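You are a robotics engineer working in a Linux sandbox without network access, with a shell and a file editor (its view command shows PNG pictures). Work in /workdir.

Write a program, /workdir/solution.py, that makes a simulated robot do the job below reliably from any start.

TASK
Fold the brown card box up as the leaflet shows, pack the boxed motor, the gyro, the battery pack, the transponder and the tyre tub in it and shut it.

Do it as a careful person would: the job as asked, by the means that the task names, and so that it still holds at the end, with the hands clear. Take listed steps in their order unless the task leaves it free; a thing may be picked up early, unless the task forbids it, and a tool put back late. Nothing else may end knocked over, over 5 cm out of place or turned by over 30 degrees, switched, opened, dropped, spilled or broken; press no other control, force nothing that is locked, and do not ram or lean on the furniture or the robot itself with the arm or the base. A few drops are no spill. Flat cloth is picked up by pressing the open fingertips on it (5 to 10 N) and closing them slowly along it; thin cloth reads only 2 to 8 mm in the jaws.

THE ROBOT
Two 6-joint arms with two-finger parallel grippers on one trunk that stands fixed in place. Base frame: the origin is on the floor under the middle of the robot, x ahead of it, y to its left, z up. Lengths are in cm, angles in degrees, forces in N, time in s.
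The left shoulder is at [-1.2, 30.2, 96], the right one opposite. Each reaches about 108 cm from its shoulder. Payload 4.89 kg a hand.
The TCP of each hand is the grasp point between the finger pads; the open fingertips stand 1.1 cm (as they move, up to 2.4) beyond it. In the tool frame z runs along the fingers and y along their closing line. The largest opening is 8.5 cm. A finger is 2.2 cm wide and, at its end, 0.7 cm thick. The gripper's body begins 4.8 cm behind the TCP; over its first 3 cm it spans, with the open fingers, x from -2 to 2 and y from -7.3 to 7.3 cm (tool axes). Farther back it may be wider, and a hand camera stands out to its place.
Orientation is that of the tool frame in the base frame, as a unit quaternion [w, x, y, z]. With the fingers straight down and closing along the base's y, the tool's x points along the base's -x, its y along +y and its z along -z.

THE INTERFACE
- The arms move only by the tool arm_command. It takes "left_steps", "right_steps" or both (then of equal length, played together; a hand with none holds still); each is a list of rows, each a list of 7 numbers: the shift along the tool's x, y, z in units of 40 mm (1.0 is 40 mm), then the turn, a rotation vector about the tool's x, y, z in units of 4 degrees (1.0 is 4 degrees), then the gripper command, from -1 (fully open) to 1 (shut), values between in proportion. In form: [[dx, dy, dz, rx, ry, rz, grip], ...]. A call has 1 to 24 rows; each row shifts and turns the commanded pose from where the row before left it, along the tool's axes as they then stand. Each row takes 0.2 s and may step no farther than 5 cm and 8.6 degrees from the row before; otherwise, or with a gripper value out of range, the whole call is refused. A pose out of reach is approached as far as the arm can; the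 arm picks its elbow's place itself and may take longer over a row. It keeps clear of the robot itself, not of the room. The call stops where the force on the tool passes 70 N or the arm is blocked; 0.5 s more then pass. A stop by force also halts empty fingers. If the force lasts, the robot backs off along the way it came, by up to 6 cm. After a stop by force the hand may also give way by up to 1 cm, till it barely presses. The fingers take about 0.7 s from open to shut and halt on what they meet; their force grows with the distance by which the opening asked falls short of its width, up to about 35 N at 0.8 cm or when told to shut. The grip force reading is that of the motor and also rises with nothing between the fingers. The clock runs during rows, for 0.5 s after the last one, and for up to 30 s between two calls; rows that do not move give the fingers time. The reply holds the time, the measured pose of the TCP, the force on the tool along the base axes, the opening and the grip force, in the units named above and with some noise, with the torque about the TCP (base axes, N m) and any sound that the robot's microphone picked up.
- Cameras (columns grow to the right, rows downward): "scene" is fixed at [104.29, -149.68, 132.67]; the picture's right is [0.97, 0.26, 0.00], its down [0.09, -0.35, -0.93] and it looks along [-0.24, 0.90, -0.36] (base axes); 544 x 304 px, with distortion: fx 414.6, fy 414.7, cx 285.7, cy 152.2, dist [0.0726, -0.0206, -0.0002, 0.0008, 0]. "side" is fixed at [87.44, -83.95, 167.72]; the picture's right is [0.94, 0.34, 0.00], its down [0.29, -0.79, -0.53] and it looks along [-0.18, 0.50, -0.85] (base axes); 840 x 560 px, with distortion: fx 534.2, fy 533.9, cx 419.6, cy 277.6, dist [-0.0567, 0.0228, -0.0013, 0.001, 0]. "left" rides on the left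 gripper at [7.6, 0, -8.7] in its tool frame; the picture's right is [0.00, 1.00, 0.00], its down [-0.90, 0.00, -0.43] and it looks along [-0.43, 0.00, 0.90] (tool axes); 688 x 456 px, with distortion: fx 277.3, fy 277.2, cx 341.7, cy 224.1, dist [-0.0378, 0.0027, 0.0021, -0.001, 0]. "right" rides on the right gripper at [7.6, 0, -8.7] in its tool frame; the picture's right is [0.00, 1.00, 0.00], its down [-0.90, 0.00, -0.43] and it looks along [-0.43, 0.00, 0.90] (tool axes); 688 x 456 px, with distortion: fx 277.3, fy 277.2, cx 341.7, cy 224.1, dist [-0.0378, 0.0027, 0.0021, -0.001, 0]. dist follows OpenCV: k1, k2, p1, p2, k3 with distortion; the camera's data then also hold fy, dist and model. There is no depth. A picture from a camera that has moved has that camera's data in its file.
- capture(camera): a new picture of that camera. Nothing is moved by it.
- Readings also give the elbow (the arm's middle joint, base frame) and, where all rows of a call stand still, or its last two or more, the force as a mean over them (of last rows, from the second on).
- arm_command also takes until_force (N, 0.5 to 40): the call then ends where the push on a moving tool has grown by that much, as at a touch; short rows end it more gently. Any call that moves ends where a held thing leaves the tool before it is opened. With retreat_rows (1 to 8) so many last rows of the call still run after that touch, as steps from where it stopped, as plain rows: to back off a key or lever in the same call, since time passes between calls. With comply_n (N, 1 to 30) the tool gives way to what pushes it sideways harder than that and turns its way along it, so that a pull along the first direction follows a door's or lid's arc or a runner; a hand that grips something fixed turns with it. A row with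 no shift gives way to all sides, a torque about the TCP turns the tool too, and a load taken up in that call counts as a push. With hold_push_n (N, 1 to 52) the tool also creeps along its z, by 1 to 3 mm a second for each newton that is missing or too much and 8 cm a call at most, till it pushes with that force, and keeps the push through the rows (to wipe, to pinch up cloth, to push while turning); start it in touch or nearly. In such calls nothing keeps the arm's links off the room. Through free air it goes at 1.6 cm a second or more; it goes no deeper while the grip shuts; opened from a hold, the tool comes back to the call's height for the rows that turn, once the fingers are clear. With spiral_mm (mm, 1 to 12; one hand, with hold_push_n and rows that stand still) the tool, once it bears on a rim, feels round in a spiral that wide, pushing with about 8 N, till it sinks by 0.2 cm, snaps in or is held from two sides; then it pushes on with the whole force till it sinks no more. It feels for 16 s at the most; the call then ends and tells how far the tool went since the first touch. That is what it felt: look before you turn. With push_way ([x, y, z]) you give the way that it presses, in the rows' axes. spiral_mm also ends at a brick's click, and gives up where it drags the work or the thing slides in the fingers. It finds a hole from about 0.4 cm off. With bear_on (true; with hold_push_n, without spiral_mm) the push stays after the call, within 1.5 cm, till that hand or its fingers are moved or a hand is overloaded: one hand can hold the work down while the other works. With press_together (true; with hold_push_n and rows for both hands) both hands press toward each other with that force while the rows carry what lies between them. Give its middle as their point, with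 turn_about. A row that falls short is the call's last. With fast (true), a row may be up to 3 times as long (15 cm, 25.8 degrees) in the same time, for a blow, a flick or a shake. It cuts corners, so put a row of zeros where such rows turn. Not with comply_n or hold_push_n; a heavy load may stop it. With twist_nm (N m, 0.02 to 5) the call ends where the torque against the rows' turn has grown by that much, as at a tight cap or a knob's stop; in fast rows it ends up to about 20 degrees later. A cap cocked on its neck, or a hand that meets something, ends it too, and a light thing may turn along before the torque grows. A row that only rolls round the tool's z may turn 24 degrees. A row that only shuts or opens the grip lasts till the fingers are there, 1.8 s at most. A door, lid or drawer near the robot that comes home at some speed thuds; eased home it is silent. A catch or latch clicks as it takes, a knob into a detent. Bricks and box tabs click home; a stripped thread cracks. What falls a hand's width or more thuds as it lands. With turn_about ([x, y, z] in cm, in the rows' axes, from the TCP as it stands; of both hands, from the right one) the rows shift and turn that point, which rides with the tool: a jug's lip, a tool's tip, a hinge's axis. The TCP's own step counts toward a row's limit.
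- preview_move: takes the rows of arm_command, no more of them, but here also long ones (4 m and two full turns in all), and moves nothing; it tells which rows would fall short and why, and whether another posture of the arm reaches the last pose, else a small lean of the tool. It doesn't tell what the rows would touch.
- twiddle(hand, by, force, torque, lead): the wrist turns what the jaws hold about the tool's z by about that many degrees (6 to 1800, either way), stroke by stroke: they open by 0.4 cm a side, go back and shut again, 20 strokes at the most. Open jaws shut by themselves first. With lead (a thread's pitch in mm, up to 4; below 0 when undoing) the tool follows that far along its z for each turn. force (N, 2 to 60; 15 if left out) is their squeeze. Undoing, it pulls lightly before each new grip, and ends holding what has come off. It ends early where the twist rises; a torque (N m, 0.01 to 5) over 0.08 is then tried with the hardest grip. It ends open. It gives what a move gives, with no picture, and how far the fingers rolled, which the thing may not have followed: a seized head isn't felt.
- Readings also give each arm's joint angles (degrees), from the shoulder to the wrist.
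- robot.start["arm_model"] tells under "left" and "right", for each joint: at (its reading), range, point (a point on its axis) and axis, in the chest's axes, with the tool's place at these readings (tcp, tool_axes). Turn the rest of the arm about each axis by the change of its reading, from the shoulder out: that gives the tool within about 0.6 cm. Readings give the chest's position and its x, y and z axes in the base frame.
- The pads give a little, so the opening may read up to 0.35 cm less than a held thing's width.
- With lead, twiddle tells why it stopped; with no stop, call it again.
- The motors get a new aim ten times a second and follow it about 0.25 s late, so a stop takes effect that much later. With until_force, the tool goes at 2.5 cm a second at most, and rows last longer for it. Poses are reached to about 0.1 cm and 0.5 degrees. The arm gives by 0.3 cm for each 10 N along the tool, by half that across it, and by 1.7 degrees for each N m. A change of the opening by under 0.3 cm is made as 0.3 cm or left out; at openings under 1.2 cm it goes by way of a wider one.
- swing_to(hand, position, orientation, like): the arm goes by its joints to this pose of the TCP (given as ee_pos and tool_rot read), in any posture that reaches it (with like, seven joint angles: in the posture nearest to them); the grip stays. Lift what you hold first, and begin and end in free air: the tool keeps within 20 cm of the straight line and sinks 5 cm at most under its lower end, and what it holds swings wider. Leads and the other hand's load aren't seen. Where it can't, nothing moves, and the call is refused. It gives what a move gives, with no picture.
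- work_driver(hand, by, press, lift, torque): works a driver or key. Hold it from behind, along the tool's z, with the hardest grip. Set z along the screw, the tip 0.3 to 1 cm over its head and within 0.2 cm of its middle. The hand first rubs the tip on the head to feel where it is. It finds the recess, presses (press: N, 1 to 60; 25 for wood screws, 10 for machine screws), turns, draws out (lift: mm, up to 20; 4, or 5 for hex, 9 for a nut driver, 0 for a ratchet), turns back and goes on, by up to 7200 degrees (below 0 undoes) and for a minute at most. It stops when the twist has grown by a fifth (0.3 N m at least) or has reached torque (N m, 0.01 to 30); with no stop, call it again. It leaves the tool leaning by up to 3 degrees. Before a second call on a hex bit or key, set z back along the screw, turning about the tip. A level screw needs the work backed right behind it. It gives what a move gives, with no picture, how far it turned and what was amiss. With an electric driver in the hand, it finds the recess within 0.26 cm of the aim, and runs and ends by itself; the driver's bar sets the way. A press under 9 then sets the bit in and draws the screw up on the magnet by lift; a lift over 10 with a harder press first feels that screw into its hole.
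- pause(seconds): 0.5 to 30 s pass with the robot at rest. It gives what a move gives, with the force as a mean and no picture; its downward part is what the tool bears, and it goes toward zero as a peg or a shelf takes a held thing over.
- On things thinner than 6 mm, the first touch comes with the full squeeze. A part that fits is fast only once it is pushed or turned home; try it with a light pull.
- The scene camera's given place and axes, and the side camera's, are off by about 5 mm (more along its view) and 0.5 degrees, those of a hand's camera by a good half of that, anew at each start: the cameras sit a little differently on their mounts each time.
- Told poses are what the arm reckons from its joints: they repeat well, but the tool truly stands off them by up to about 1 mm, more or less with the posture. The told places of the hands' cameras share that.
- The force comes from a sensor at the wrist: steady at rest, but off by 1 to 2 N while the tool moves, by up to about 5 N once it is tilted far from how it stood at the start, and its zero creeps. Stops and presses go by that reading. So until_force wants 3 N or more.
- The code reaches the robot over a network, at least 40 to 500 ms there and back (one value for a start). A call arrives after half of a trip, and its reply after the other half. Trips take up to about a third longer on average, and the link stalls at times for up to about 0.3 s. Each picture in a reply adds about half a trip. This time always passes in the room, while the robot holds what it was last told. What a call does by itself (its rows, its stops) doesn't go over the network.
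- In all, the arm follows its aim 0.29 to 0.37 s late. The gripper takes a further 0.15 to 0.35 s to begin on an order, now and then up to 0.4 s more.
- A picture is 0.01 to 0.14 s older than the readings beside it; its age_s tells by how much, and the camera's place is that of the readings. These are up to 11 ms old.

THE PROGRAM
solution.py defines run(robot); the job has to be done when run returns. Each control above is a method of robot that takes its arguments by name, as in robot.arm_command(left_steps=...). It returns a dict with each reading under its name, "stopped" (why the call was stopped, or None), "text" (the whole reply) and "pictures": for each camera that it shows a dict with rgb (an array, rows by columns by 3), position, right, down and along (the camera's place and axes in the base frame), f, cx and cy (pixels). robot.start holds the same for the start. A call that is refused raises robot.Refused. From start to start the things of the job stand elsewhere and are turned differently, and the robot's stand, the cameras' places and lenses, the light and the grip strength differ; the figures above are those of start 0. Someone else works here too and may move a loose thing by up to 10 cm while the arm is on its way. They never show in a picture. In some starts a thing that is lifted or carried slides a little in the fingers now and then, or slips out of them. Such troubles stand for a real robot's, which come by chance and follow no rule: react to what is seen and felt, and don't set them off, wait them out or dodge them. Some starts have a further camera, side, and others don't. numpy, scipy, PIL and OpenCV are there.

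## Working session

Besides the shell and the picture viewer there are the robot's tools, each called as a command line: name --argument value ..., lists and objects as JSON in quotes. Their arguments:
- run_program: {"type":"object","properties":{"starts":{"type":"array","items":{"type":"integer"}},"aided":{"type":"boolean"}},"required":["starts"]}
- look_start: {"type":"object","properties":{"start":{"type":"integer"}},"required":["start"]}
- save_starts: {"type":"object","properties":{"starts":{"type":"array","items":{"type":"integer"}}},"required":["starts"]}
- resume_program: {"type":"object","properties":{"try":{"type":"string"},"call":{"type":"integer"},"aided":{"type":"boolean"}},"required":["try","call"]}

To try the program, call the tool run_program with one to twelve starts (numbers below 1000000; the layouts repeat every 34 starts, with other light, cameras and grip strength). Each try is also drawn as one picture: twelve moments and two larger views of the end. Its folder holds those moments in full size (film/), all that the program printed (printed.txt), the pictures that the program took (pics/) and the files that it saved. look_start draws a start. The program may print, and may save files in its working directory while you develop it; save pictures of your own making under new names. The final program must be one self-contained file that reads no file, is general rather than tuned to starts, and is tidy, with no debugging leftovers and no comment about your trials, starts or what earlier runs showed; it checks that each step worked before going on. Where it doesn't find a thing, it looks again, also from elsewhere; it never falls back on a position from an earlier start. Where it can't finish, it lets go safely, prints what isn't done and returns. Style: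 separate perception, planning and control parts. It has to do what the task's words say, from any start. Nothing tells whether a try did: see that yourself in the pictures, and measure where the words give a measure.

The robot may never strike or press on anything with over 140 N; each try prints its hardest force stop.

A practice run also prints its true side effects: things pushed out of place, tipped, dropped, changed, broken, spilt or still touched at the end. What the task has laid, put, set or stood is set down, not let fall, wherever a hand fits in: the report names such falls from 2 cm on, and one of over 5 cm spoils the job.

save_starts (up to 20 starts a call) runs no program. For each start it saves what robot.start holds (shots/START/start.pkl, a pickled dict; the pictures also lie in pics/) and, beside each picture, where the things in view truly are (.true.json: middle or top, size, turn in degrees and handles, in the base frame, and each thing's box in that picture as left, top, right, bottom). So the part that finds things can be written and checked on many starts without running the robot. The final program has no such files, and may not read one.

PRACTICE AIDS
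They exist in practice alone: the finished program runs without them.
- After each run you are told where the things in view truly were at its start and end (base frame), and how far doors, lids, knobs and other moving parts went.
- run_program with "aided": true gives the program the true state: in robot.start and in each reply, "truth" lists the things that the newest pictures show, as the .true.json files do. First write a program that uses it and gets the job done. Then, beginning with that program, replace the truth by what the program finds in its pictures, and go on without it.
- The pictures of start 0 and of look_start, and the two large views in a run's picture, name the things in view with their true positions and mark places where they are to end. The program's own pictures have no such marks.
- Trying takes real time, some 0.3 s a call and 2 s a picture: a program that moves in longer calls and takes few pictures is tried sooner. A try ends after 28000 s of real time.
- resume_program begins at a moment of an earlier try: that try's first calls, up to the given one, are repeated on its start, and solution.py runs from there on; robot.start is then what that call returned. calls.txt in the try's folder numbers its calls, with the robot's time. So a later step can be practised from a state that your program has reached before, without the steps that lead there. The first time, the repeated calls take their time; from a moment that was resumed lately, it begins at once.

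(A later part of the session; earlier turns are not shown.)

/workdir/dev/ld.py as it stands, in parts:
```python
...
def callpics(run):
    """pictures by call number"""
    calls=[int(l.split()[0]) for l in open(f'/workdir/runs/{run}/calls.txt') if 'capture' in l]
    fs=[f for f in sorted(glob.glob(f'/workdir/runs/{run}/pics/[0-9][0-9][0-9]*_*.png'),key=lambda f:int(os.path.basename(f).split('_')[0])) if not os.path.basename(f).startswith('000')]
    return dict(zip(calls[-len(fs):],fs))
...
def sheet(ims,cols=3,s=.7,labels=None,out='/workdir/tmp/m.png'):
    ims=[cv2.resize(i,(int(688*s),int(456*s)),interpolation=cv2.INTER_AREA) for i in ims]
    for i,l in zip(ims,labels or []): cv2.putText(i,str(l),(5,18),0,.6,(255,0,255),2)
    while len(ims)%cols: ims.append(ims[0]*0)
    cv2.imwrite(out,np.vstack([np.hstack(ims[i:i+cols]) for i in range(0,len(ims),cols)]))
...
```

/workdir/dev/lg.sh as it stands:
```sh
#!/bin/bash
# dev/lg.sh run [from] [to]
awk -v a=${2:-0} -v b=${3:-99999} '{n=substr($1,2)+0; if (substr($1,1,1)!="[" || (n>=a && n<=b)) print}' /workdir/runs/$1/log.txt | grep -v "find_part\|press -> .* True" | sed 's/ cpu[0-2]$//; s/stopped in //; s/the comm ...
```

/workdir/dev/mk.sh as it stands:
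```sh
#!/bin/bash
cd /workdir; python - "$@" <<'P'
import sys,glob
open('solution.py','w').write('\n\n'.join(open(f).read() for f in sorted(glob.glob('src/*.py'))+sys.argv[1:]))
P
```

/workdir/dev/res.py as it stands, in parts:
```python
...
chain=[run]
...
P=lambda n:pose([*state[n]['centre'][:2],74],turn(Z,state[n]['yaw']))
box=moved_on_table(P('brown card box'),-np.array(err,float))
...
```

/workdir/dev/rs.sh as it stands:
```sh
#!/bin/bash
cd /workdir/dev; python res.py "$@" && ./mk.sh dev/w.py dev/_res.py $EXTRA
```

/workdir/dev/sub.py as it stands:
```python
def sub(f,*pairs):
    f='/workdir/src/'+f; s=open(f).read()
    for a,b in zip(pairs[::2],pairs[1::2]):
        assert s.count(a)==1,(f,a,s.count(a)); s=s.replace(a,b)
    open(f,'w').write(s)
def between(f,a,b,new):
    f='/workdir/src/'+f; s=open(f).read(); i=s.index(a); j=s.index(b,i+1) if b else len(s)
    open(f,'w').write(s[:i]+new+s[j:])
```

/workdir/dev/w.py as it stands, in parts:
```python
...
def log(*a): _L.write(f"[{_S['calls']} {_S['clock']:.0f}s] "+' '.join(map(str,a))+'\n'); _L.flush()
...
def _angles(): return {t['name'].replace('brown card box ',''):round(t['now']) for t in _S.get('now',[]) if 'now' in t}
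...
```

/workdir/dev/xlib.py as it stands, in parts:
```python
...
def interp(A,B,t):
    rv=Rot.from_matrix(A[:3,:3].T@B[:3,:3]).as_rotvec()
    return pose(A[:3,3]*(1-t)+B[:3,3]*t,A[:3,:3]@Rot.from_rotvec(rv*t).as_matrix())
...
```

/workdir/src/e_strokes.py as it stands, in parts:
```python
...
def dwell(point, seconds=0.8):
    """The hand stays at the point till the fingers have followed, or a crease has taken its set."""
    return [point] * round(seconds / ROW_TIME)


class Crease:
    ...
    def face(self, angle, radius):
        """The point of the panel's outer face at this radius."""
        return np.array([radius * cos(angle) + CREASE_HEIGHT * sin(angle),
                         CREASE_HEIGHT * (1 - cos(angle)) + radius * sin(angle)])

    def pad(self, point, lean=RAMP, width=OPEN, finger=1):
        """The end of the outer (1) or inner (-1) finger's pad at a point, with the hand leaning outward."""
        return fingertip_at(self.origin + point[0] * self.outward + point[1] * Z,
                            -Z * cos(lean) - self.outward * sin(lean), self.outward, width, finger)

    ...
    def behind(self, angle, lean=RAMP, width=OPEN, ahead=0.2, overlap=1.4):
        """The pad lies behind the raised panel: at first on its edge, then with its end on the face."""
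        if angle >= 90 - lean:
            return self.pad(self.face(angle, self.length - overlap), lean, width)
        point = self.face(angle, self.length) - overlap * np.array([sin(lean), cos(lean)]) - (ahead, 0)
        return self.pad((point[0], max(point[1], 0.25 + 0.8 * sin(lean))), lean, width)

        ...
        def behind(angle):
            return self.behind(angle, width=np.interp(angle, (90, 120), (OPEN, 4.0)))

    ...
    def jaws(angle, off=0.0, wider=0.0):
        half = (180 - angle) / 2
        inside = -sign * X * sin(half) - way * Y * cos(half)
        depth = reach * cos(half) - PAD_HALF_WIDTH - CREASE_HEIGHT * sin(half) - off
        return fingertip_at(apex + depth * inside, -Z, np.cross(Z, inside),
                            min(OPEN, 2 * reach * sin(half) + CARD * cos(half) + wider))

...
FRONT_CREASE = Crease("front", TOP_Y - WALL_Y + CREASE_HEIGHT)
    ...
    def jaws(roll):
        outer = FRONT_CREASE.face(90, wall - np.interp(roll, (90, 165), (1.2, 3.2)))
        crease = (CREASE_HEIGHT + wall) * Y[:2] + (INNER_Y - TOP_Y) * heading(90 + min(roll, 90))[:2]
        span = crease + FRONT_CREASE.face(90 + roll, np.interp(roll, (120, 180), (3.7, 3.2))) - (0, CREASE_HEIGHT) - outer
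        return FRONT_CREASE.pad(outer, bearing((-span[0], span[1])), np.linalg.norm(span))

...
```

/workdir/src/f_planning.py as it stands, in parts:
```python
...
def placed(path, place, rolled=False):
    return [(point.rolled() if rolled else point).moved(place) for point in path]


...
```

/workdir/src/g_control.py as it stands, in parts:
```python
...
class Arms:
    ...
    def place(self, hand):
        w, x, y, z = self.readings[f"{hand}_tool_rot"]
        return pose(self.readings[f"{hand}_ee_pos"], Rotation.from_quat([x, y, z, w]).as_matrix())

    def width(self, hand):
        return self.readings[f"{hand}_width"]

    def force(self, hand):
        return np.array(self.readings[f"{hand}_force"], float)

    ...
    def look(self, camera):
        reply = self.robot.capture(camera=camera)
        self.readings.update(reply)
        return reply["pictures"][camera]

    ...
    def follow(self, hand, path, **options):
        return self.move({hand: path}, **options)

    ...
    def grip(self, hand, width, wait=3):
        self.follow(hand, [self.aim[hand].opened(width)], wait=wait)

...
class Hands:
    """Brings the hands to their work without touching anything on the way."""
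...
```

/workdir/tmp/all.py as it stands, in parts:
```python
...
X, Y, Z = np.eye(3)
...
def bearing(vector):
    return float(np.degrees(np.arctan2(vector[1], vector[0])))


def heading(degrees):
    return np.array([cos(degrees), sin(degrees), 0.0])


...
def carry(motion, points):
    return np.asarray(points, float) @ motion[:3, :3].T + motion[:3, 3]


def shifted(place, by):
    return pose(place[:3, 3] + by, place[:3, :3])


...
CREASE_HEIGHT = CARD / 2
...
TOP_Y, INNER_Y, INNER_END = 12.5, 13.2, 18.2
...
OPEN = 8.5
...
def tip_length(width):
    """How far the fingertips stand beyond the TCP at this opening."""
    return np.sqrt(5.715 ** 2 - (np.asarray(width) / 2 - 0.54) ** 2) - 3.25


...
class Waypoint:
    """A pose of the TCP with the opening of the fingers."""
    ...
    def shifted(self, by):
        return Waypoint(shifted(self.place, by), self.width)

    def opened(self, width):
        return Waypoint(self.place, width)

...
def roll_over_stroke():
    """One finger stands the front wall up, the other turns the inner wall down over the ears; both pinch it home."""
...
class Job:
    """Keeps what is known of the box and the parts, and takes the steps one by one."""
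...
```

View /workdir/runs/046_start4/film.png

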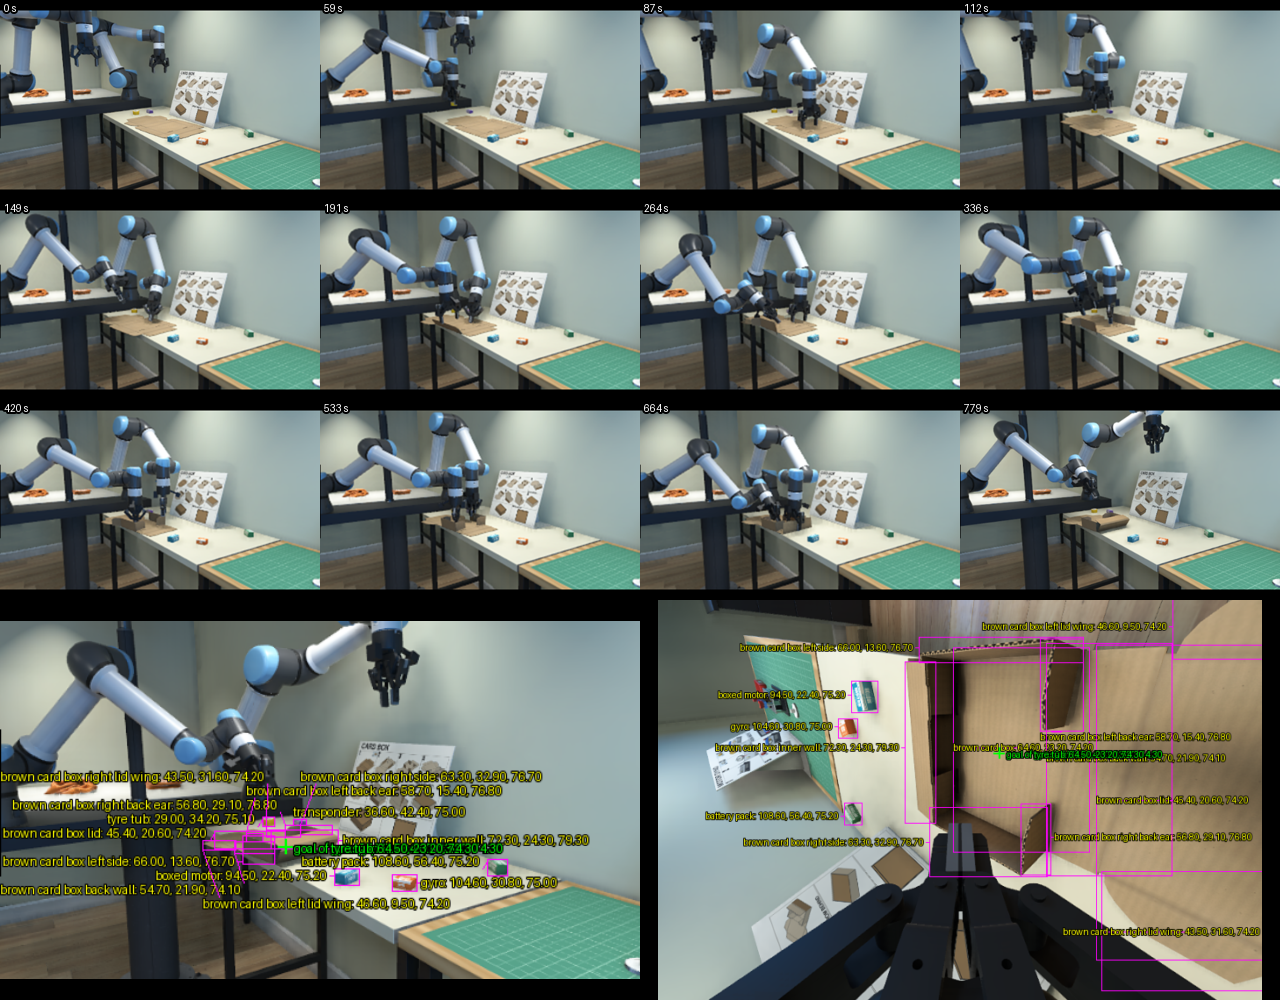

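```bash
cd /workdir; ls runs | sed -n '/028/,/033/p'; grep -n "def roll_over" -A32 runs/031_start0/solution.py | head -60; cat runs/031_start0/printed.txt | cut -c1-220 | head -40; echo; tail -32 runs/031_start0/solution.py; cat runs/029_start0/printed.txt | cut -c1-220 | tail -30
```

```text
028_start0
029_start0
030_start0
031_start0
032_start0
033_start0
454:def roll_over_stroke():
455-    """One finger stands the front wall up, the other turns the inner wall down over the ears; both pinch it home."""
456-    wall = TOP_Y - WALL_Y
457-
458-    def jaws(roll):
459-        outer = FRONT_CREASE.face(90, wall - np.interp(roll, (90, 165), (1.2, 3.2)))
460-        crease = (CREASE_HEIGHT + wall) * Y[:2] + (INNER_Y - TOP_Y) * heading(90 + min(roll, 90))[:2]
461-        span = crease + FRONT_CREASE.face(90 + roll, np.interp(roll, (120, 180), (3.7, 3.2))) - (0, CREASE_HEIGHT) - outer
462-        return FRONT_CREASE.pad(outer, bearing((-span[0], span[1])), np.linalg.norm(span))
463-
464-    start = FRONT_CREASE.behind(10, 30, ahead=-2.0)
465-    stand_up = [FRONT_CREASE.behind(angle, np.interp(angle, (40, 88), (30, 48)), overlap=1.2)
466-                for angle in np.linspace(10, 88, 10)]
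467-    return [start.shifted(7 * Z - 2 * Y), start, *stand_up, *(jaws(roll) for roll in (55, *range(70, 181, 10)))]
468-# ======================================================================================
469-# Planning: which hand does what, and how it gets there
470-# ======================================================================================
471-
472-ENOUGH_ROOM = 2.5
473-LEAST_ROOM = 0.6
474-HOLD_APPROACH = 9.0
475-
476-
477-@dataclass
478-class Sweep:
479-    """A path of one arm with the space that it takes."""
480-    hand: str
481-    path: list
482-    balls: tuple
483-    room: float
484-
485-
486-def sweep_of(room, hand, path, step=2.5, angle=12.0):
2 right tip[-0.03 -5.82  0.38] err[-0.02 -0.33 -0.37] F[-0.4  0.3  3.5] w4.61
     >> [88, 96, 44, None, 90, 90, 90] shift [-0.   0.   0.1] 0.0 0
4 right tip[-0.   -6.16  0.51] err[-0.   -0.02 -0.25] F[ 0.3  0.  -5.2] w2.88
     >> [89, 97, 60, None, 90, 90, 90] shift [ 0.07 -0.07  0.1 ] 0.0 0
5 right tip[ 0.03 -6.34  0.82] err[0.04 0.09 0.  ] F[-0.4  4.5 -0.8] w2.56
     >> [89, 96, 64, None, 90, 90, 90] shift [ 0.07 -0.07  0.1 ] 0.0 0
6 right tip[ 0.01 -6.56  0.86] err[ 0.01  0.16 -0.06] F[-0.4  7.9  1.3] w2.24
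     >> [89, 87, 77, None, 89, 90, 90] shift [ 0.07 -0.07  0.1 ] 0.0 0
7 right tip[ 0.02 -7.02  0.93] err[0.03 0.01 0.03] F[0.3 3.2 0.5] w1.31
     >> [90, 70, 105, None, 88, 90, 90] shift [ 0.01 -0.14  0.1 ] 0.0 0
8 right tip[ 0.   -7.23  0.94] err[ 0.01 -0.19  0.04] F[ 0.7 -1.9  0.7] w0.93
     >> [90, 72, 108, None, 88, 90, 90] shift [ 0.01 -0.14  0.1 ] 0.0 0
     >> [90, 82, 97, None, 89, 90, 90] shift [ 0.01 -0.14  0.1 ] 0.0 0

    arms.follow(hand,[c],step=step,wait=2); st(arms,box,hand,'drag')
    arms.follow(hand,[c.shifted(8*Z)],step=2.5)
def sn(arms,box,*names,cam='side'):
    arms.look(cam); note(arms); b=TRUTH['brown card box']; a=angles(arms)
    print('     >>',[a.get(n) for n in names],'shift',carry(np.linalg.inv(box.place),b['centre']),round(b['yaw']-bearing(box.place[:3,0]),1),b['tilt'])
def ear_fold(hands,box,side,end,marks=()):
    arms=hands.arms; n=f'{side} {end} ear'; path=ear_stroke(side,end)
    hand,_,rolled=hands.prepare(box,[path],FLOOR,blocks_of(box,[{side:88,n:a} for a in(0,90,130,163)]),box.blocks())
    path=placer(box,rolled)(path)
    arms.follow(hand,path[1:2],step=2.5); i=2
    for j in (*marks,19):
        arms.follow(hand,path[i:j],step=.5,angle=3,wait=3); i=j; st(arms,box,hand,f'{n} {j}'); sn(arms,box,side+' side',n,cam=hand)
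    arms.follow(hand,path[19:],step=1.5,angle=6); sn(arms,box,side+' side',n,cam=hand)
def resume_hold(hands,hand):
    arms=hands.arms; arms.aim[hand].width=0.; hands.hold=(hand,arms.aim[hand]); arms.aim[hand]=arms.aim[hand].shifted(-1.5*Z)
FW=['front wall','wall top','inner wall','left side','right side','left front ear','right front ear']
def staged(arms,box,hand,path,marks,watch,cam='side',**kw):
    i=0
    for j in marks:
        arms.follow(hand,path[i:j],wait=3,**kw); i=j; st(arms,box,hand,j)
        for l in arms.readings['text'].split('\n'):
            if not l.startswith(('left','right','chest','clock','hardest','stops so')) and len(l)>8: print('TXT',l[:150])
        sn(arms,box,*watch,cam=cam)
def run(robot):
    arms=Arms(robot); room=room45(); hands=Hands(arms,room); note(arms); resume_hold(hands,'left')
    box=Box(pose([63.3,-24.0,74],turn(Z,42.0)),{}); hand='right'
    def J(w,z,off=0.): return FRONT_CREASE.pad((.15+off,z),0,w)
    path=[J(4.6,2.3,.2),J(4.6,.75,.2),J(3.6,.75),J(2.8,.75),J(2.2,.8),J(1.6,.9),J(1.0,.9),Waypoint(J(1.0,.9).place,0.)]
    rolled=gap(path[0].moved(box.place).place,arms.place(hand))[1]>90
    path=placer(box,rolled)(path)
    staged(arms,box,hand,path,(2,4,5,6,7,8),FW,step=.4,angle=3)
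    arms.grip(hand,3); sn(arms,box,*FW)
edge True fz0.3 right tip[-10.29  -0.02   0.27] err[-0.27 -0.02 -0.14] F[-8.6  0.2 -0.1] w8.58
edge off -0.18
lift right tip[-8.43 -0.05  4.19] err[-0.19 -0.05  0.02] F[-6.2  0.1  1.7] w8.58
     >> [22, 0, 0] shift [ 0.15 -0.13  0.1 ] 0.1 0
21 right tip[-3.99 -0.05  2.18] err[-0.08 -0.03  0.76] F[-6.2  2.4 17.4] w4.13
     >> [153, -50, -50] shift [ 0.15 -0.13  0.1 ] 0.1 0
     >> [80, -28, -28] shift [ 0.15 -0.13  0.1 ] 0.1 0
  box [ 63.  -23.7  74. ] 41.8 {'left side': 80, 'left back ear': -28, 'left front ear': -28}
right hold right tip[ 0.03 -3.46  1.11] err[0.04 0.02 1.09] F[-3.5  4.3 31.9] w0.0
edge True fz2.2 left tip[10.41  0.03  0.47] err[0.4  0.03 0.06] F[ 9.  -0.4 -0.1] w8.51
edge off -0.22
lift left tip[8.54 0.02 4.35] err[0.34 0.01 0.18] F[7.8 0.5 2.7] w8.58
     >> [22, 0, 0] shift [ 0.  -0.   0.1] 0.2 0
21 left tip[ 4.21 -0.    2.35] err[ 0.32 -0.    0.93] F[ 6.5  5.6 16.2] w4.13
     >> [149, -33, -33] shift [ 0.  -0.   0.1] 0.2 0
     >> [78, -17, -17] shift [ 0.  -0.   0.1] 0.2 0
  box [ 63.  -23.7  74. ] 41.9 {'right side': 78, 'left side': 80, 'right front ear': -17, 'left front ear': -28, 'right back ear': -17}
left front ear 19 right tip[-9.56 -4.47  3.3 ] err[-0.05 -0.    0.1 ] F[-0.  -0.6  0.6] w1.44
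     >> [86, 165] shift [ 0.01 -0.14  0.1 ] 0.1 0
     >> [80, 88] shift [ 0.01 -0.14  0.1 ] 0.1 0
right front ear 19 right tip[ 9.5  -4.41  3.28] err[-0.    0.07  0.08] F[-0.3 -0.5 -0.8] w1.41
     >> [87, 165] shift [ 0.01 -0.14  0.1 ] 0.1 0
     >> [78, 89] shift [ 0.01 -0.14  0.1 ] 0.1 0
left back ear 19 left tip[-9.62  4.51  3.17] err[-0.12  0.05 -0.03] F[ 0.5  1.6 -0.6] w1.44
     >> [85, 163] shift [ 0.08 -0.21  0.1 ] 0.1 0
     >> [80, 89] shift [ 0.08 -0.21  0.1 ] 0.1 0
right back ear 19 left tip[9.46 4.49 3.24] err[-0.05  0.01  0.04] F[0.7 1.7 0.6] w1.22
     >> [90, 165] shift [ 0.09 -0.35  0.1 ] 0.1 0
     >> [79, 91] shift [ 0.09 -0.35  0.1 ] 0.1 0
  box [ 63.3 -23.9  74. ] 41.9 {'left front ear': 88, 'right back ear': 91, 'right front ear': 89, 'left side': 80, 'right side': 79, 'left back ear': 89}
```

```bash
cd /workdir; cat > dev/e3.py <<'P'
def staged(arms,hand,place,rolled,path,marks,names,cams,**kw):
    path=placed(path,place,rolled); i=0
    for j in marks:
        arms.follow(hand,path[i:j],wait=2,**kw); i=j; A={}
        for c in cams:
            arms.look(c); A.update(_angles())
            if all(n in A for n in names): break
        inv=np.linalg.inv(place); P=inv@arms.place(hand); w=arms.width(hand); t=tip_length(w)
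        pads=sorted([carry(P,(0,s*w/2,t))[1:] for s in(1,-1)],key=lambda p:p[0]); b=_S['truth'].get('brown card box')
        log(j,[A.get(n) for n in names],'pads',*pads,'lean %.0f'%np.degrees(np.arctan2(P[1,2],-P[2,2])),'err',(P-inv@path[j-1].place)[1:3,3],'F',(inv[:3,:3]@arms.force(hand)).round(0),'w',w,'box',carry(inv,b['centre'])[:2] if b else '')
FW=['front wall','wall top','inner wall']
P
cat > dev/e4.py <<'P'
def _go(s):
    arms=s.arms; arms.aim['left'].width=OPEN; path=roll_over_stroke(); n=len(path)
    staged(arms,'left',s.box.place,False,path,[6,11,13,15,17,19,21,25,29,33,37,41,45,49],FW,['right','left'],step=.5,angle=3)
    arms.grip('left',3.); arms.look('right'); log(_angles())
Job.do_all=_go; Hands.withdraw=lambda s:None
P
EXTRA="dev/e3.py dev/e4.py" dev/rs.sh 046_start4 235 7 "(-0.12,-0.11,0)"
```

```text
(no output)
```

resume_program --try "046_start4" --call 235 --aided true

```text
start 4: the program ran to its end; ended at 721 s after 32 calls; force stops 0; side effects: parcel is still touched; parcel front is still touched; parcel inner is still touched; picture: runs/047_start4/film.png
truly, at the start (base frame, cm): brown card box middle [75.1, 33.1, 74.1], turned 99.0 degrees; boxed motor middle [94.5, 22.4, 75.2], turned 107.0 degrees; brown card box inside top [74.9, 33.1, 74.3], turned 99.0 degrees; gyro middle [104.6, 30.8, 75.0], turned -155.0 degrees; battery pack middle [108.6, 56.4, 75.2], turned -29.0 degrees; transponder middle [36.6, 42.4, 75.0], turned 0.0 degrees; tyre tub middle [35.2, 32.6, 75.1], turned -156.0 degrees; brown card box right lid wing middle [53.9, 41.2, 74.1], turned to 0.0 degrees (shut 90.0, open 0.0); brown card box lid flap middle [47.0, 28.9, 74.1], turned to 0.0 degrees (shut 90.0, open 0.0);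 card box leaflet middle [70.0, 57.0, 88.5], turned 0.0 degrees; brown card box right back ear middle [63.5, 43.7, 74.1], turned to 0.0 degrees (shut 90.0, open 0.0); brown card box lid middle [55.9, 30.3, 74.1], turned to 0.0 degrees (shut 90.0, open 0.0); brown card box left lid wing middle [57.2, 19.2, 74.1], turned to 0.0 degrees (shut 90.0, open 0.0); brown card box left back ear middle [67.1, 19.6, 74.1], turned to 0.0 degrees (shut 90.0, open 0.0); brown card box back wall middle [65.2, 31.7, 74.1], turned to -0.0 degrees (shut 90.0, open 0.0)
truly, at the end (base frame, cm): brown card box middle [66.1, 23.4, 74.4], turned 98.0 degrees; boxed motor middle [94.5, 22.4, 75.2], turned 107.0 degrees; brown card box inside top [66.0, 23.4, 74.5], turned 98.0 degrees; gyro middle [104.6, 30.8, 75.0], turned -155.0 degrees; battery pack middle [108.6, 56.4, 75.2], turned -29.0 degrees; transponder middle [36.6, 42.4, 75.0], turned 0.0 degrees; tyre tub middle [29.0, 34.2, 75.1], turned -156.0 degrees; brown card box inner wall middle [71.1, 24.1, 78.7], turned to 43.5 degrees (shut 90.0, open 0.0); brown card box front wall middle [73.7, 24.5, 77.1], turned to 83.0 degrees (shut 90.0, open 0.0); brown card box wall top middle [73.6, 24.4, 79.8], turned to 78.5 degrees (shut 90.0, open 0.0); brown card box back wall middle [56.2, 22.1, 74.2], turned to 1.6 degrees (shut 90.0, open 0.0); brown card box right back ear middle [58.3, 29.2, 76.7], turned to 92.6 degrees (shut 90.0, open 0.0); brown card box right front ear middle [72.2, 31.1, 77.1], turned to 89.2 degrees (shut 90.0, open 0.0); brown card box left back ear middle [60.1, 15.7, 76.7], turned to 92.5 degrees (shut 90.0, open 0.0); brown card box left front ear middle [74.0, 17.7, 77.1], turned to 89.2 degrees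 (shut 90.0, open 0.0); brown card box right side middle [64.7, 33.0, 76.9], turned to 89.6 degrees (shut 90.0, open 0.0)
truly, parts that move: brown card box right lid wing turns from 90 (shut) to 0 (open) degrees: 0 at the start, 0 to 0.1 on the way, 0.1 at the end; brown card box lid flap turns from 90 (shut) to 0 (open) degrees: 0 at the start, 0 to 0 on the way, -0 at the end; brown card box right back ear turns from 90 (shut) to 0 (open) degrees: 0 at the start, 0 to 93 on the way, 92.6 at the end; brown card box lid turns from 90 (shut) to 0 (open) degrees: 0 at the start, 0 to 0 on the way, -0 at the end; brown card box left lid wing turns from 90 (shut) to 0 (open) degrees: 0 at the start, 0 to 0 on the way, 0 at the end; brown card box left back ear turns from 90 (shut) to 0 (open) degrees: 0 at the start, 0 to 92.9 on the way, 92.5 at the end; brown card box back wall turns from 90 (shut) to 0 (open) degrees: -0 at the start, -0 to 1.6 on the way, 1.6 at the end; brown card box left side turns from 90 (shut) to 0 (open) degrees: 84.1 at the start, 84 to 84.1 on the way, 84 at the end
[267] The box is folded, packed and shut.
```

```bash
cd /workdir; dev/lg.sh 047_start4; cat > dev/sh.py <<'P'
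"""dev/sh.py run cam first last [cols] -> sheet of pictures by call"""
from ld import *
run=sys.argv[1]; C=callpics(run); a,b=int(sys.argv[3]),int(sys.argv[4])
fs=[(n,f) for n,f in C.items() if a<=n<=b and (sys.argv[2]=='all' or sys.argv[2] in f)]
cols=int(sys.argv[5]) if len(sys.argv)>5 else 4
sheet([cv2.imread(f) for n,f in fs],cols,min(1,2.3/cols),[n for n,f in fs])
P
python dev/sh.py 047_start4 right 0 999
```

```text
[237 677s] 6 [45, 82, -1] pads [-10.48   2.7 ] [-3.23  7.17] lean 32 err [-0.06 -0.02] F [ 1. -2. -2.] w 8.52 box [-0.01 -0.02]
[239 680s] 11 [84, 79, -1] pads [-7.88  4.27] [-2.14 10.56] lean 48 err [-0.15  0.07] F [ 1. -4. -2.] w 8.52 box [-0.01 -0.02]
[241 684s] 13 [87, 74, -1] pads [-7.66  4.01] [-3.41  6.87] lean 34 err [-0.1  -0.04] F [ 1. -3. -2.] w 5.12 box [-0.01 -0.02]
[243 686s] 15 [88, 87, 3] pads [-7.63  4.09] [-3.02  5.45] lean 16 err [-0.04  0.04] F [-1. -2.  1.] w 4.8 box [-0.01 -0.02]
[245 689s] 17 [89, 96, 8] pads [-7.66  3.71] [-3.31  4.33] lean 8 err [-0.13  0.2 ] F [ 0. -1.  6.] w 4.39 box [-0.01 -0.02]
[246 692s] STOP row 6 (left hand): the held thing left the tool; {left: ([-3., -0.,  3.])}
[248 693s] 19 [90, 98, 26] pads [-7.68  3.16] [-3.96  3.22] lean 1 err [-0.13  0.18] F [-1. -0.  4.] w 3.72 box [-0.02 -0.12]
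[249 696s] STOP row 4 (left hand): the held thing left the tool; {left: ([-1.,  0.,  1.])}
[251 698s] 21 [90, 98, 45] pads [-7.76  2.5 ] [-4.81  2.38] lean -2 err [-0.09  0.03] F [ 2. -1.  4.] w 2.95 box [-0.13 -0.21]
[253 700s] 25 [88, 96, 26] pads [-7.75  2.63] [-3.42  3.22] lean 8 err [-0.01  0.03] F [-0. -0.  0.] w 4.37 box [-0.12 -0.11]
[255 703s] 29 [88, 97, 32] pads [-7.79  2.36] [-3.11  2.37] lean 0 err [-0.01  0.05] F [0. 0. 2.] w 4.68 box [-0.12 -0.11]
[257 708s] 33 [84, 83, 38] pads [-8.08  0.99] [-2.84  0.95] lean -0 err [0. 0.] F [ 1. -1.  0.] w 5.24 box [-0.12 -0.11]
[259 711s] 37 [84, 81, 40] pads [-8.72  1.18] [-3.48  1.11] lean -1 err [ 0.07 -0.03] F [ 0.  1. -2.] w 5.24 box [-0.1  -0.72]
[261 714s] 41 [83, 80, 42] pads [-9.36  1.31] [-4.15  1.25] lean -1 err [0.02 0.  ] F [-0.  2. -1.] w 5.21 box [-0.1  -1.43]
[263 716s] 45 [83, 79, 42] pads [-9.64  1.31] [-4.43  1.26] lean -1 err [ 0.03 -0.  ] F [-0.  1. -0.] w 5.21 box [-0.13 -1.62]
[265 718s] 49 [83, 79, 43] pads [-9.65  1.32] [-4.44  1.27] lean -1 err [0.03 0.01] F [-0.  1. -1.] w 5.21 box [-0.13 -1.62]
[266 720s] grip -> left 3.0 got 5.21
[267 720s] {inner wall: 43, front wall: 83, wall top: 78, back wall: 2, right back ear: 93, right front ear: 89, left back ear: 92, left front ear: 89, right side: 90}
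[267 720s] PRINT The box is folded, packed and shut.
[267 720s] END cpu 0.889740072
```

```bash
cd /workdir; python dev/sh.py 047_start4 all 245 262 4
```

```text
(no output)
```

View /workdir/tmp/m.png

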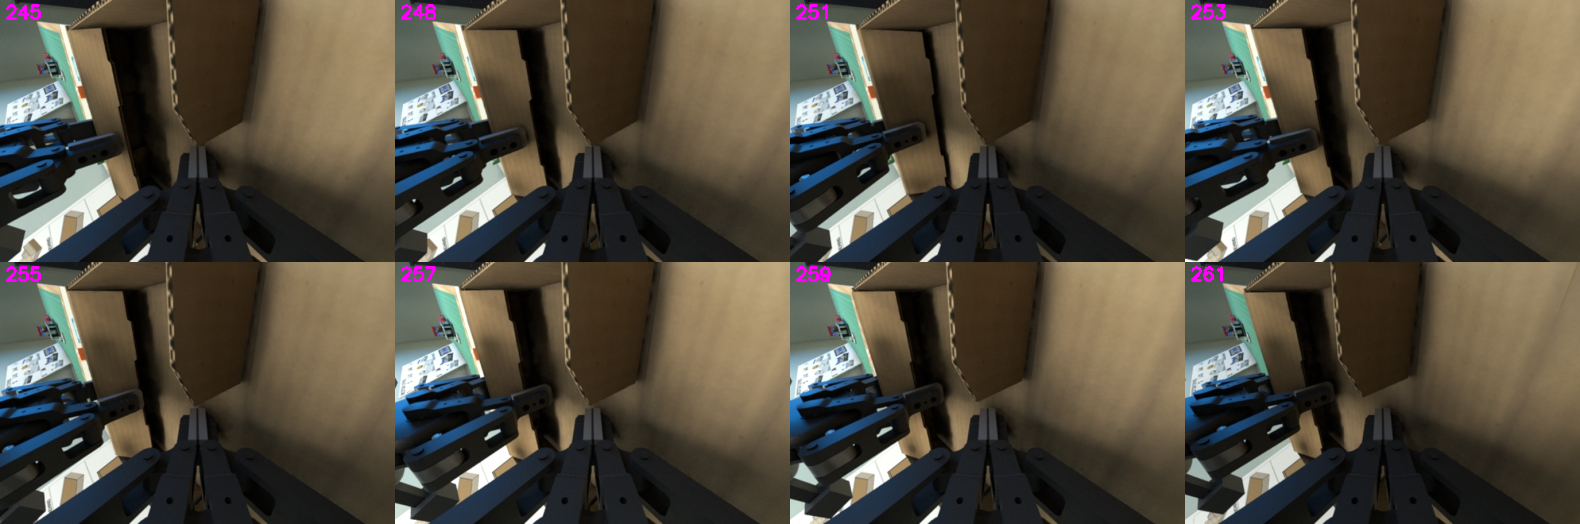

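```bash
cd /workdir; python - <<'P'
exec(open('/workdir/dev/sub.py').read())
between('e_strokes.py','    def jaws(roll):','BACK_CREASE = ','''    def jaws(roll):
        outer = FRONT_CREASE.face(90, wall - np.interp(roll, (90, 160), (1.2, 4.1)))
        crease = (CREASE_HEIGHT + wall) * Y[:2] + (INNER_Y - TOP_Y) * heading(90 + min(roll, 90))[:2]
        span = crease + FRONT_CREASE.face(90 + roll, np.interp(roll, (110, 150), (3.7, 4.25))) - (0, CREASE_HEIGHT) - outer
        return FRONT_CREASE.pad(outer, bearing((-span[0], span[1])), np.linalg.norm(span))

    start = FRONT_CREASE.behind(10, 30, ahead=-2.0)
    stand_up = [FRONT_CREASE.behind(angle, np.interp(angle, (40, 88), (30, 48)), overlap=1.2)
                for angle in np.linspace(10, 88, 10)]
    return [start, *stand_up, *(jaws(roll) for roll in (55, *range(70, 151, 10))),
            *(point for roll in (160, 170, 180) for point in dwell(jaws(roll))), *dwell(jaws(180).opened(0.0))]


''')
P
cat > dev/e4.py <<'P'
def _go(s):
    arms=s.arms; arms.aim['left'].width=OPEN; path=roll_over_stroke(); n=len(path)
    arms.aim['right']=Waypoint(shifted(arms.place('right'),-1.25*Z),0.)
    staged(arms,'left',s.box.place,False,path,[17,19,21,25,29,33,37],FW,['right','left'],step=.5,angle=3)
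    arms.grip('left',3.); arms.look('right'); log(_angles())
Job.do_all=_go; Hands.withdraw=lambda s:None
P
EXTRA="dev/e3.py dev/e4.py" dev/rs.sh 046_start4 235 7 "(-0.12,-0.11,0)"
```

```text
(no output)
```

resume_program --try "046_start4" --call 235 --aided true

```text
start 4: the program ran to its end; ended at 701 s after 18 calls; force stops 0; side effects: parcel is still touched; parcel inner is still touched; picture: runs/048_start4/film.png
truly, at the start (base frame, cm): brown card box middle [75.1, 33.1, 74.1], turned 99.0 degrees; boxed motor middle [94.5, 22.4, 75.2], turned 107.0 degrees; brown card box inside top [74.9, 33.1, 74.3], turned 99.0 degrees; gyro middle [104.6, 30.8, 75.0], turned -155.0 degrees; battery pack middle [108.6, 56.4, 75.2], turned -29.0 degrees; transponder middle [36.6, 42.4, 75.0], turned 0.0 degrees; tyre tub middle [35.2, 32.6, 75.1], turned -156.0 degrees; brown card box right lid wing middle [53.9, 41.2, 74.1], turned to 0.0 degrees (shut 90.0, open 0.0); brown card box lid flap middle [47.0, 28.9, 74.1], turned to 0.0 degrees (shut 90.0, open 0.0); card box leaflet middle [70.0, 57.0, 88.5], turned 0.0 degrees; brown card box right back ear middle [63.5, 43.7, 74.1], turned to 0.0 degrees (shut 90.0, open 0.0); brown card box lid middle [55.9, 30.3, 74.1], turned to 0.0 degrees (shut 90.0, open 0.0); brown card box left lid wing middle [57.2, 19.2, 74.1], turned to 0.0 degrees (shut 90.0, open 0.0); brown card box left back ear middle [67.1, 19.6, 74.1], turned to 0.0 degrees (shut 90.0, open 0.0); brown card box back wall middle [65.2, 31.7, 74.1], turned to -0.0 degrees (shut 90.0, open 0.0)
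truly, at the end (base frame, cm): brown card box middle [64.6, 23.3, 74.1], turned 98.0 degrees; boxed motor middle [94.5, 22.4, 75.2], turned 107.0 degrees; brown card box inside top [64.4, 23.3, 74.3], turned 98.0 degrees; gyro middle [104.6, 30.8, 75.0], turned -155.0 degrees; battery pack middle [108.6, 56.4, 75.2], turned -29.0 degrees; tyre tub middle [29.0, 34.2, 75.1], turned -156.0 degrees; brown card box inner wall middle [70.4, 24.1, 76.8], turned to 61.9 degrees (shut 90.0, open 0.0); brown card box wall top middle [71.7, 24.3, 79.2], turned to 97.4 degrees (shut 90.0, open 0.0); brown card box front wall middle [72.0, 24.3, 76.7], turned to 88.8 degrees (shut 90.0, open 0.0); brown card box back wall middle [54.7, 21.9, 74.1], turned to 0.2 degrees (shut 90.0, open 0.0); brown card box right front ear middle [70.7, 30.9, 76.7], turned to 89.5 degrees (shut 90.0, open 0.0); brown card box right back ear middle [56.8, 29.1, 76.7], turned to 92.9 degrees (shut 90.0, open 0.0); brown card box left front ear middle [72.5, 17.6, 76.7], turned to 89.5 degrees (shut 90.0, open 0.0); brown card box left back ear middle [58.7, 15.6, 76.7], turned to 92.8 degrees (shut 90.0, open 0.0); brown card box right side middle [63.2, 32.8, 76.7], turned to 90.0 degrees (shut 90.0, open 0.0); brown card box left side middle [65.9, 13.7, 76.7], turned to 90.0 degrees (shut 90.0, open 0.0)
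truly, parts that move: brown card box right lid wing turns from 90 (shut) to 0 (open) degrees: 0 at the start, 0 to 0 on the way, 0 at the end; brown card box lid flap turns from 90 (shut) to 0 (open) degrees: 0 at the start, 0 to 0 on the way, 0 at the end; brown card box right back ear turns from 90 (shut) to 0 (open) degrees: 0 at the start, 0 to 93 on the way, 92.9 at the end; brown card box lid turns from 90 (shut) to 0 (open) degrees: 0 at the start, 0 to 0 on the way, 0 at the end; brown card box left lid wing turns from 90 (shut) to 0 (open) degrees: 0 at the start, 0 to 0 on the way, 0 at the end; brown card box left back ear turns from 90 (shut) to 0 (open) degrees: 0 at the start, 0 to 92.8 on the way, 92.8 at the end; brown card box back wall turns from 90 (shut) to 0 (open) degrees: -0 at the start, -0 to 0.2 on the way, 0.2 at the end; brown card box inner wall turns from 90 (shut) to 0 (open) degrees: -1 at the start, -1 to 65.2 on the way, 61.9 at the end
[253] The box is folded, packed and shut.
```

```bash
cd /workdir; dev/lg.sh 048_start4
```

```text
[239 684s] 17 [90, 96, 7] pads [-7.56  3.45] [-3.26  4.35] lean 12 err [-0.05  0.23] F [ 1. -2.  4.] w 4.39 box [-0.01 -0.02]
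[241 686s] 19 [90, 98, 26] pads [-7.66  2.58] [-3.65  3.03] lean 6 err [-0.12  0.2 ] F [-0. -1.  4.] w 4.04 box [-0.01 -0.02]
[243 688s] 21 [90, 99, 47] pads [-7.56  1.61] [-4.44  1.7 ] lean 2 err [-0.01  0.05] F [-3.  1.  1.] w 3.12 box [-0.01 -0.02]
[245 691s] 25 [90, 99, 58] pads [-7.58  1.45] [-5.18  1.59] lean 3 err [-0.04  0.29] F [-2.  3.  7.] w 2.4 box [-0.01 -0.02]
[247 694s] 29 [90, 98, 59] pads [-7.61  1.6 ] [-5.26  1.58] lean -1 err [0.19 0.45] F [ 0.  8. 12.] w 2.35 box [-0.01 -0.02]
[249 696s] 33 [90, 96, 62] pads [-7.92  1.86] [-5.34  1.6 ] lean -6 err [0.29 0.62] F [ 1. 11. 16.] w 2.59 box [-0.02 -0.12]
[251 699s] 37 [90, 94, 65] pads [-7.9   1.87] [-5.36  1.61] lean -6 err [0.3  0.63] F [-1. 10. 15.] w 2.56 box [-0.02 -0.12]
[252 701s] grip -> left 3.0 got 3.17
[253 701s] {inner wall: 62, wall top: 97, front wall: 89, back wall: 0, right front ear: 90, right back ear: 93, left front ear: 90, left back ear: 93, right side: 90}
[253 701s] PRINT The box is folded, packed and shut.
[253 701s] END cpu 0.700507666
```

```bash
cd /workdir; tail -22 runs/030_start0/printed.txt | cut -c1-160; python dev/sh.py 048_start4 all 243 253 3
```

```text
lift right tip[ 0.03 -6.44  4.44] err[ 0.02 -0.27  0.19] F[ 1.1 -6.4  3.1] w8.58
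     >> [22, 78, 1, 80, None, 88, 89] shift [0.  0.  0.1] 0.1 0
25
10 right tip[ 0.01 -5.84  6.7 ] err[ 0.01 -0.14 -0.04] F[-1.1 -3.5 -2. ] w8.51
     >> [68, 78, 1, 80, None, 88, 89] shift [0.  0.  0.1] 0.1 0
12 right tip[ 0.03 -5.1   7.37] err[ 0.03 -0.24  0.03] F[ 0.  -4.5 -0.5] w8.51
     >> [84, 70, 1, 80, None, 97, 99] shift [0.  0.  0.1] 0.1 0
13 right tip[ 0.03 -5.91  6.06] err[ 0.03 -0.18  0.07] F[-0.6 -2.7  1.9] w5.41
     >> [86, 64, 1, 81, None, 97, 99] shift [0.  0.  0.1] 0.1 0
16 right tip[ 0.04 -5.39  4.77] err[ 0.03 -0.12  0.02] F[-0.7 -0.9  1.7] w4.86
     >> [90, 86, 4, None, 88, 104, 108] shift [0.  0.  0.1] 0.1 0
18 right tip[ 0.07 -5.36  4.31] err[ 0.06 -0.02  0.46] F[-3.6  4.1 13.3] w4.54
     >> [89, 89, 12, None, 92, 103, 106] shift [0.  0.  0.1] 0.1 0
20 right tip[ 0.06 -5.75  3.01] err[ 0.06 -0.06 -0.  ] F[ 2.2 -3.5 -1.1] w3.71
     >> [89, 96, 32, None, 90, 91, 91] shift [-0.07 -0.07  0.1 ] 0.1 0
22 right tip[ 0.03 -6.24  2.69] err[ 0.02 -0.04  0.29] F[ 1.1 -0.1  6.3] w2.82
     >> [90, 98, 46, None, 90, 91, 91] shift [-0.07 -0.07  0.1 ] 0.1 0
24 right tip[ 0.   -6.58  2.54] err[-0.    0.18  0.48] F[-1.1  5.7 10.1] w1.98
     >> [90, 98, 59, None, 90, 90, 90] shift [-0.07 -0.07  0.1 ] 0.1 0
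25 right tip[ 0.03 -6.72  2.56] err[0.02 0.3  0.5 ] F[-0.5  8.5 12.7] w1.89
     >> [89, 96, 64, None, 90, 90, 90] shift [-0.07 -0.07  0.1 ] 0.1 0
     >> [88, 96, 44, None, 90, 90, 90] shift [-0.07 -0.07  0.1 ] 0.1 0
```

View /workdir/tmp/m.png

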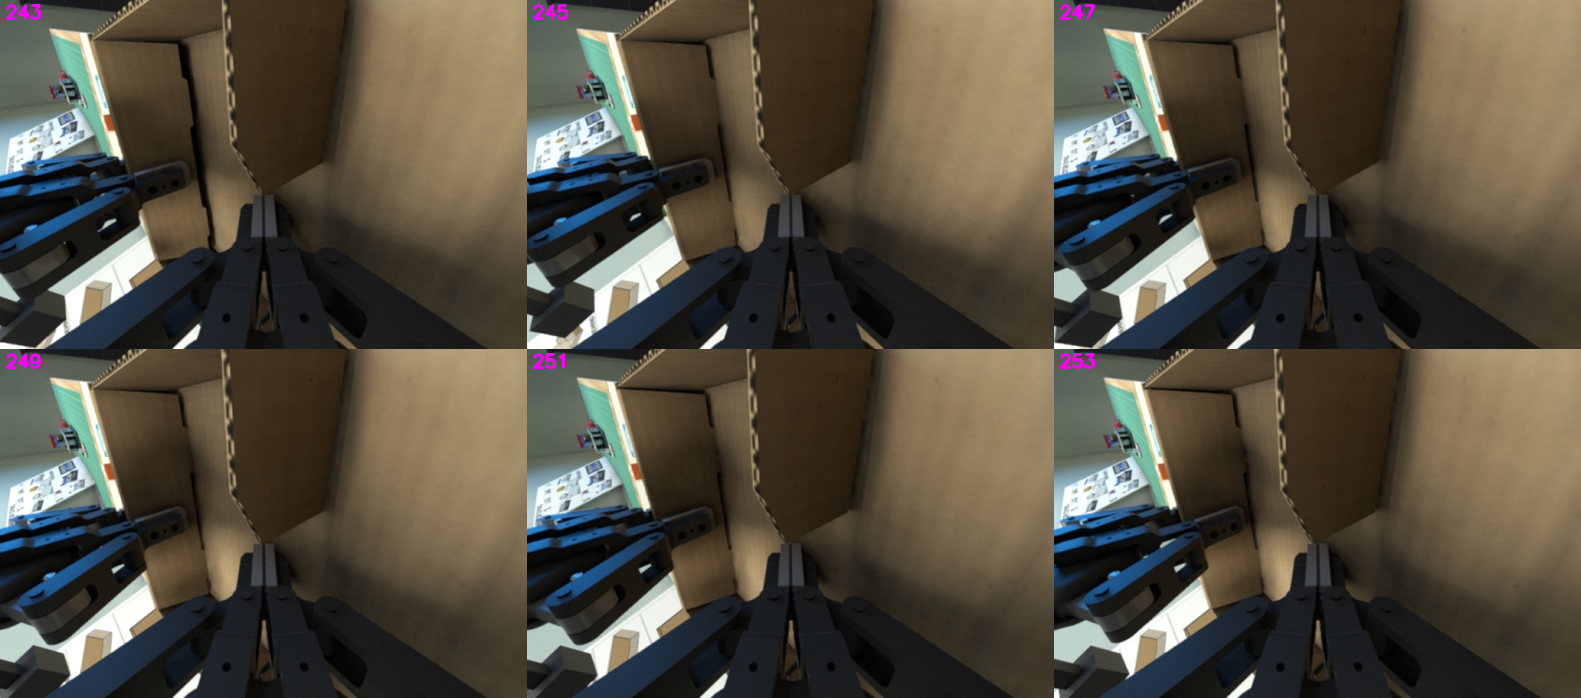

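```bash
cd /workdir; python - <<'P'
exec(open('/workdir/dev/sub.py').read())
sub('e_strokes.py','''    return [start, *stand_up, *(jaws(roll) for roll in (55, *range(70, 151, 10))),
            *(point for roll in (160, 170, 180) for point in dwell(jaws(roll))), *dwell(jaws(180).opened(0.0))]
''','''    pinch = [FRONT_CREASE.pad((0.15, height), 0, width) for height, width in ((1.45, 2.5), (1.6, 2.1), (1.8, 1.6), (2.0, 1.0))]
    return [start, *stand_up, *(jaws(roll) for roll in (55, *range(70, 151, 10))),
            *itertools.chain(*map(dwell, pinch)), *dwell(pinch[-1].opened(0.0))]
''')
P
sed -i "s/'w',w,/'w',w,'g',arms.readings[hand+'_grasp_force'],/" dev/e3.py; sed -i 's/\[17,19,21,25,29,33,37\]/[21,25,29,33,37,41]/' dev/e4.py
EXTRA="dev/e3.py dev/e4.py" dev/rs.sh 046_start4 235 7 "(-0.12,-0.11,0)"
```

```text
(no output)
```

resume_program --try "046_start4" --call 235 --aided true

```text
start 4: the program ran to its end; ended at 700 s after 16 calls; force stops 0; side effects: parcel is still touched; parcel inner is still touched; picture: runs/049_start4/film.png
truly, at the start (base frame, cm): brown card box middle [75.1, 33.1, 74.1], turned 99.0 degrees; boxed motor middle [94.5, 22.4, 75.2], turned 107.0 degrees; brown card box inside top [74.9, 33.1, 74.3], turned 99.0 degrees; gyro middle [104.6, 30.8, 75.0], turned -155.0 degrees; battery pack middle [108.6, 56.4, 75.2], turned -29.0 degrees; transponder middle [36.6, 42.4, 75.0], turned 0.0 degrees; tyre tub middle [35.2, 32.6, 75.1], turned -156.0 degrees; brown card box right lid wing middle [53.9, 41.2, 74.1], turned to 0.0 degrees (shut 90.0, open 0.0); brown card box lid flap middle [47.0, 28.9, 74.1], turned to 0.0 degrees (shut 90.0, open 0.0); card box leaflet middle [70.0, 57.0,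 88.5], turned 0.0 degrees; brown card box right back ear middle [63.5, 43.7, 74.1], turned to 0.0 degrees (shut 90.0, open 0.0); brown card box lid middle [55.9, 30.3, 74.1], turned to 0.0 degrees (shut 90.0, open 0.0); brown card box left lid wing middle [57.2, 19.2, 74.1], turned to 0.0 degrees (shut 90.0, open 0.0); brown card box left back ear middle [67.1, 19.6, 74.1], turned to 0.0 degrees (shut 90.0, open 0.0); brown card box back wall middle [65.2, 31.7, 74.1], turned to -0.0 degrees (shut 90.0, open 0.0)
truly, at the end (base frame, cm): brown card box middle [64.7, 23.3, 74.1], turned 98.0 degrees; boxed motor middle [94.5, 22.4, 75.2], turned 107.0 degrees; brown card box inside top [64.5, 23.3, 74.3], turned 98.0 degrees; gyro middle [104.6, 30.8, 75.0], turned -155.0 degrees; battery pack middle [108.6, 56.4, 75.2], turned -29.0 degrees; tyre tub middle [29.0, 34.2, 75.1], turned -156.0 degrees; brown card box wall top middle [71.8, 24.3, 79.2], turned to 97.3 degrees (shut 90.0, open 0.0); brown card box inner wall middle [70.3, 24.1, 77.0], turned to 55.2 degrees (shut 90.0, open 0.0); brown card box front wall middle [72.1, 24.4, 76.7], turned to 88.6 degrees (shut 90.0, open 0.0); brown card box back wall middle [54.8, 21.9, 74.1], turned to 0.2 degrees (shut 90.0, open 0.0); brown card box left front ear middle [72.7, 17.7, 76.6], turned to 89.6 degrees (shut 90.0, open 0.0); brown card box right back ear middle [56.9, 29.1, 76.7], turned to 92.9 degrees (shut 90.0, open 0.0); brown card box right front ear middle [70.8, 30.9, 76.7], turned to 89.5 degrees (shut 90.0, open 0.0); brown card box left back ear middle [58.8, 15.7, 76.6], turned to 92.8 degrees (shut 90.0, open 0.0); brown card box right side middle [63.4, 32.9, 76.7], turned to 90.5 degrees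 (shut 90.0, open 0.0); brown card box left side middle [66.0, 13.8, 76.7], turned to 91.1 degrees (shut 90.0, open 0.0)
truly, parts that move: brown card box right lid wing turns from 90 (shut) to 0 (open) degrees: 0 at the start, 0 to 0 on the way, 0 at the end; brown card box lid flap turns from 90 (shut) to 0 (open) degrees: 0 at the start, 0 to 0 on the way, 0 at the end; brown card box right back ear turns from 90 (shut) to 0 (open) degrees: 0 at the start, 0 to 93 on the way, 92.9 at the end; brown card box lid turns from 90 (shut) to 0 (open) degrees: 0 at the start, 0 to 0 on the way, 0 at the end; brown card box left lid wing turns from 90 (shut) to 0 (open) degrees: 0 at the start, 0 to 0 on the way, 0 at the end; brown card box left back ear turns from 90 (shut) to 0 (open) degrees: 0 at the start, 0 to 92.8 on the way, 92.8 at the end; brown card box back wall turns from 90 (shut) to 0 (open) degrees: -0 at the start, -0 to 0.2 on the way, 0.2 at the end; brown card box inner wall turns from 90 (shut) to 0 (open) degrees: -1 at the start, -1 to 67.2 on the way, 55.2 at the end
[251] The box is folded, packed and shut.
```

```bash
cd /workdir; dev/lg.sh 049_start4
```

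```text
[239 685s] 21 [90, 99, 45] pads [-7.58  1.8 ] [-4.41  1.89] lean 2 err [-0.01  0.23] F [1. 1. 6.] w 3.17 g 2.7 box [-0.01 -0.02]
[241 687s] 25 [90, 99, 57] pads [-7.56  1.68] [-5.16  1.67] lean -0 err [-0.05  0.23] F [-1. -2.  4.] w 2.4 g 5.8 box [-0.01 -0.02]
[243 690s] 29 [90, 98, 59] pads [-7.58  1.64] [-5.23  1.64] lean 0 err [0.09 0.03] F [-1.  3.  3.] w 2.35 g 8.8 box [-0.01 -0.02]
[245 692s] 33 [89, 97, 63] pads [-7.65  1.64] [-5.44  1.67] lean 1 err [ 0.16 -0.17] F [ 0.  5. -2.] w 2.21 g 15.7 box [-0.02 -0.12]
[247 695s] 37 [89, 95, 66] pads [-7.77  1.63] [-5.61  1.67] lean 1 err [ 0.31 -0.37] F [-0.  9. -5.] w 2.16 g 25.0 box [-0.03 -0.22]
[249 697s] 41 [89, 94, 67] pads [-7.8   1.64] [-5.69  1.68] lean 1 err [ 0.26 -0.36] F [-0.  8. -5.] w 2.11 g 24.9 box [-0.03 -0.22]
[250 700s] grip -> left 3.0 got 3.08
[251 700s] {wall top: 97, inner wall: 55, front wall: 89, back wall: 0, left front ear: 90, right back ear: 93, right front ear: 90, left back ear: 93, right side: 90}
[251 700s] PRINT The box is folded, packed and shut.
[251 700s] END cpu 0.678100938
```

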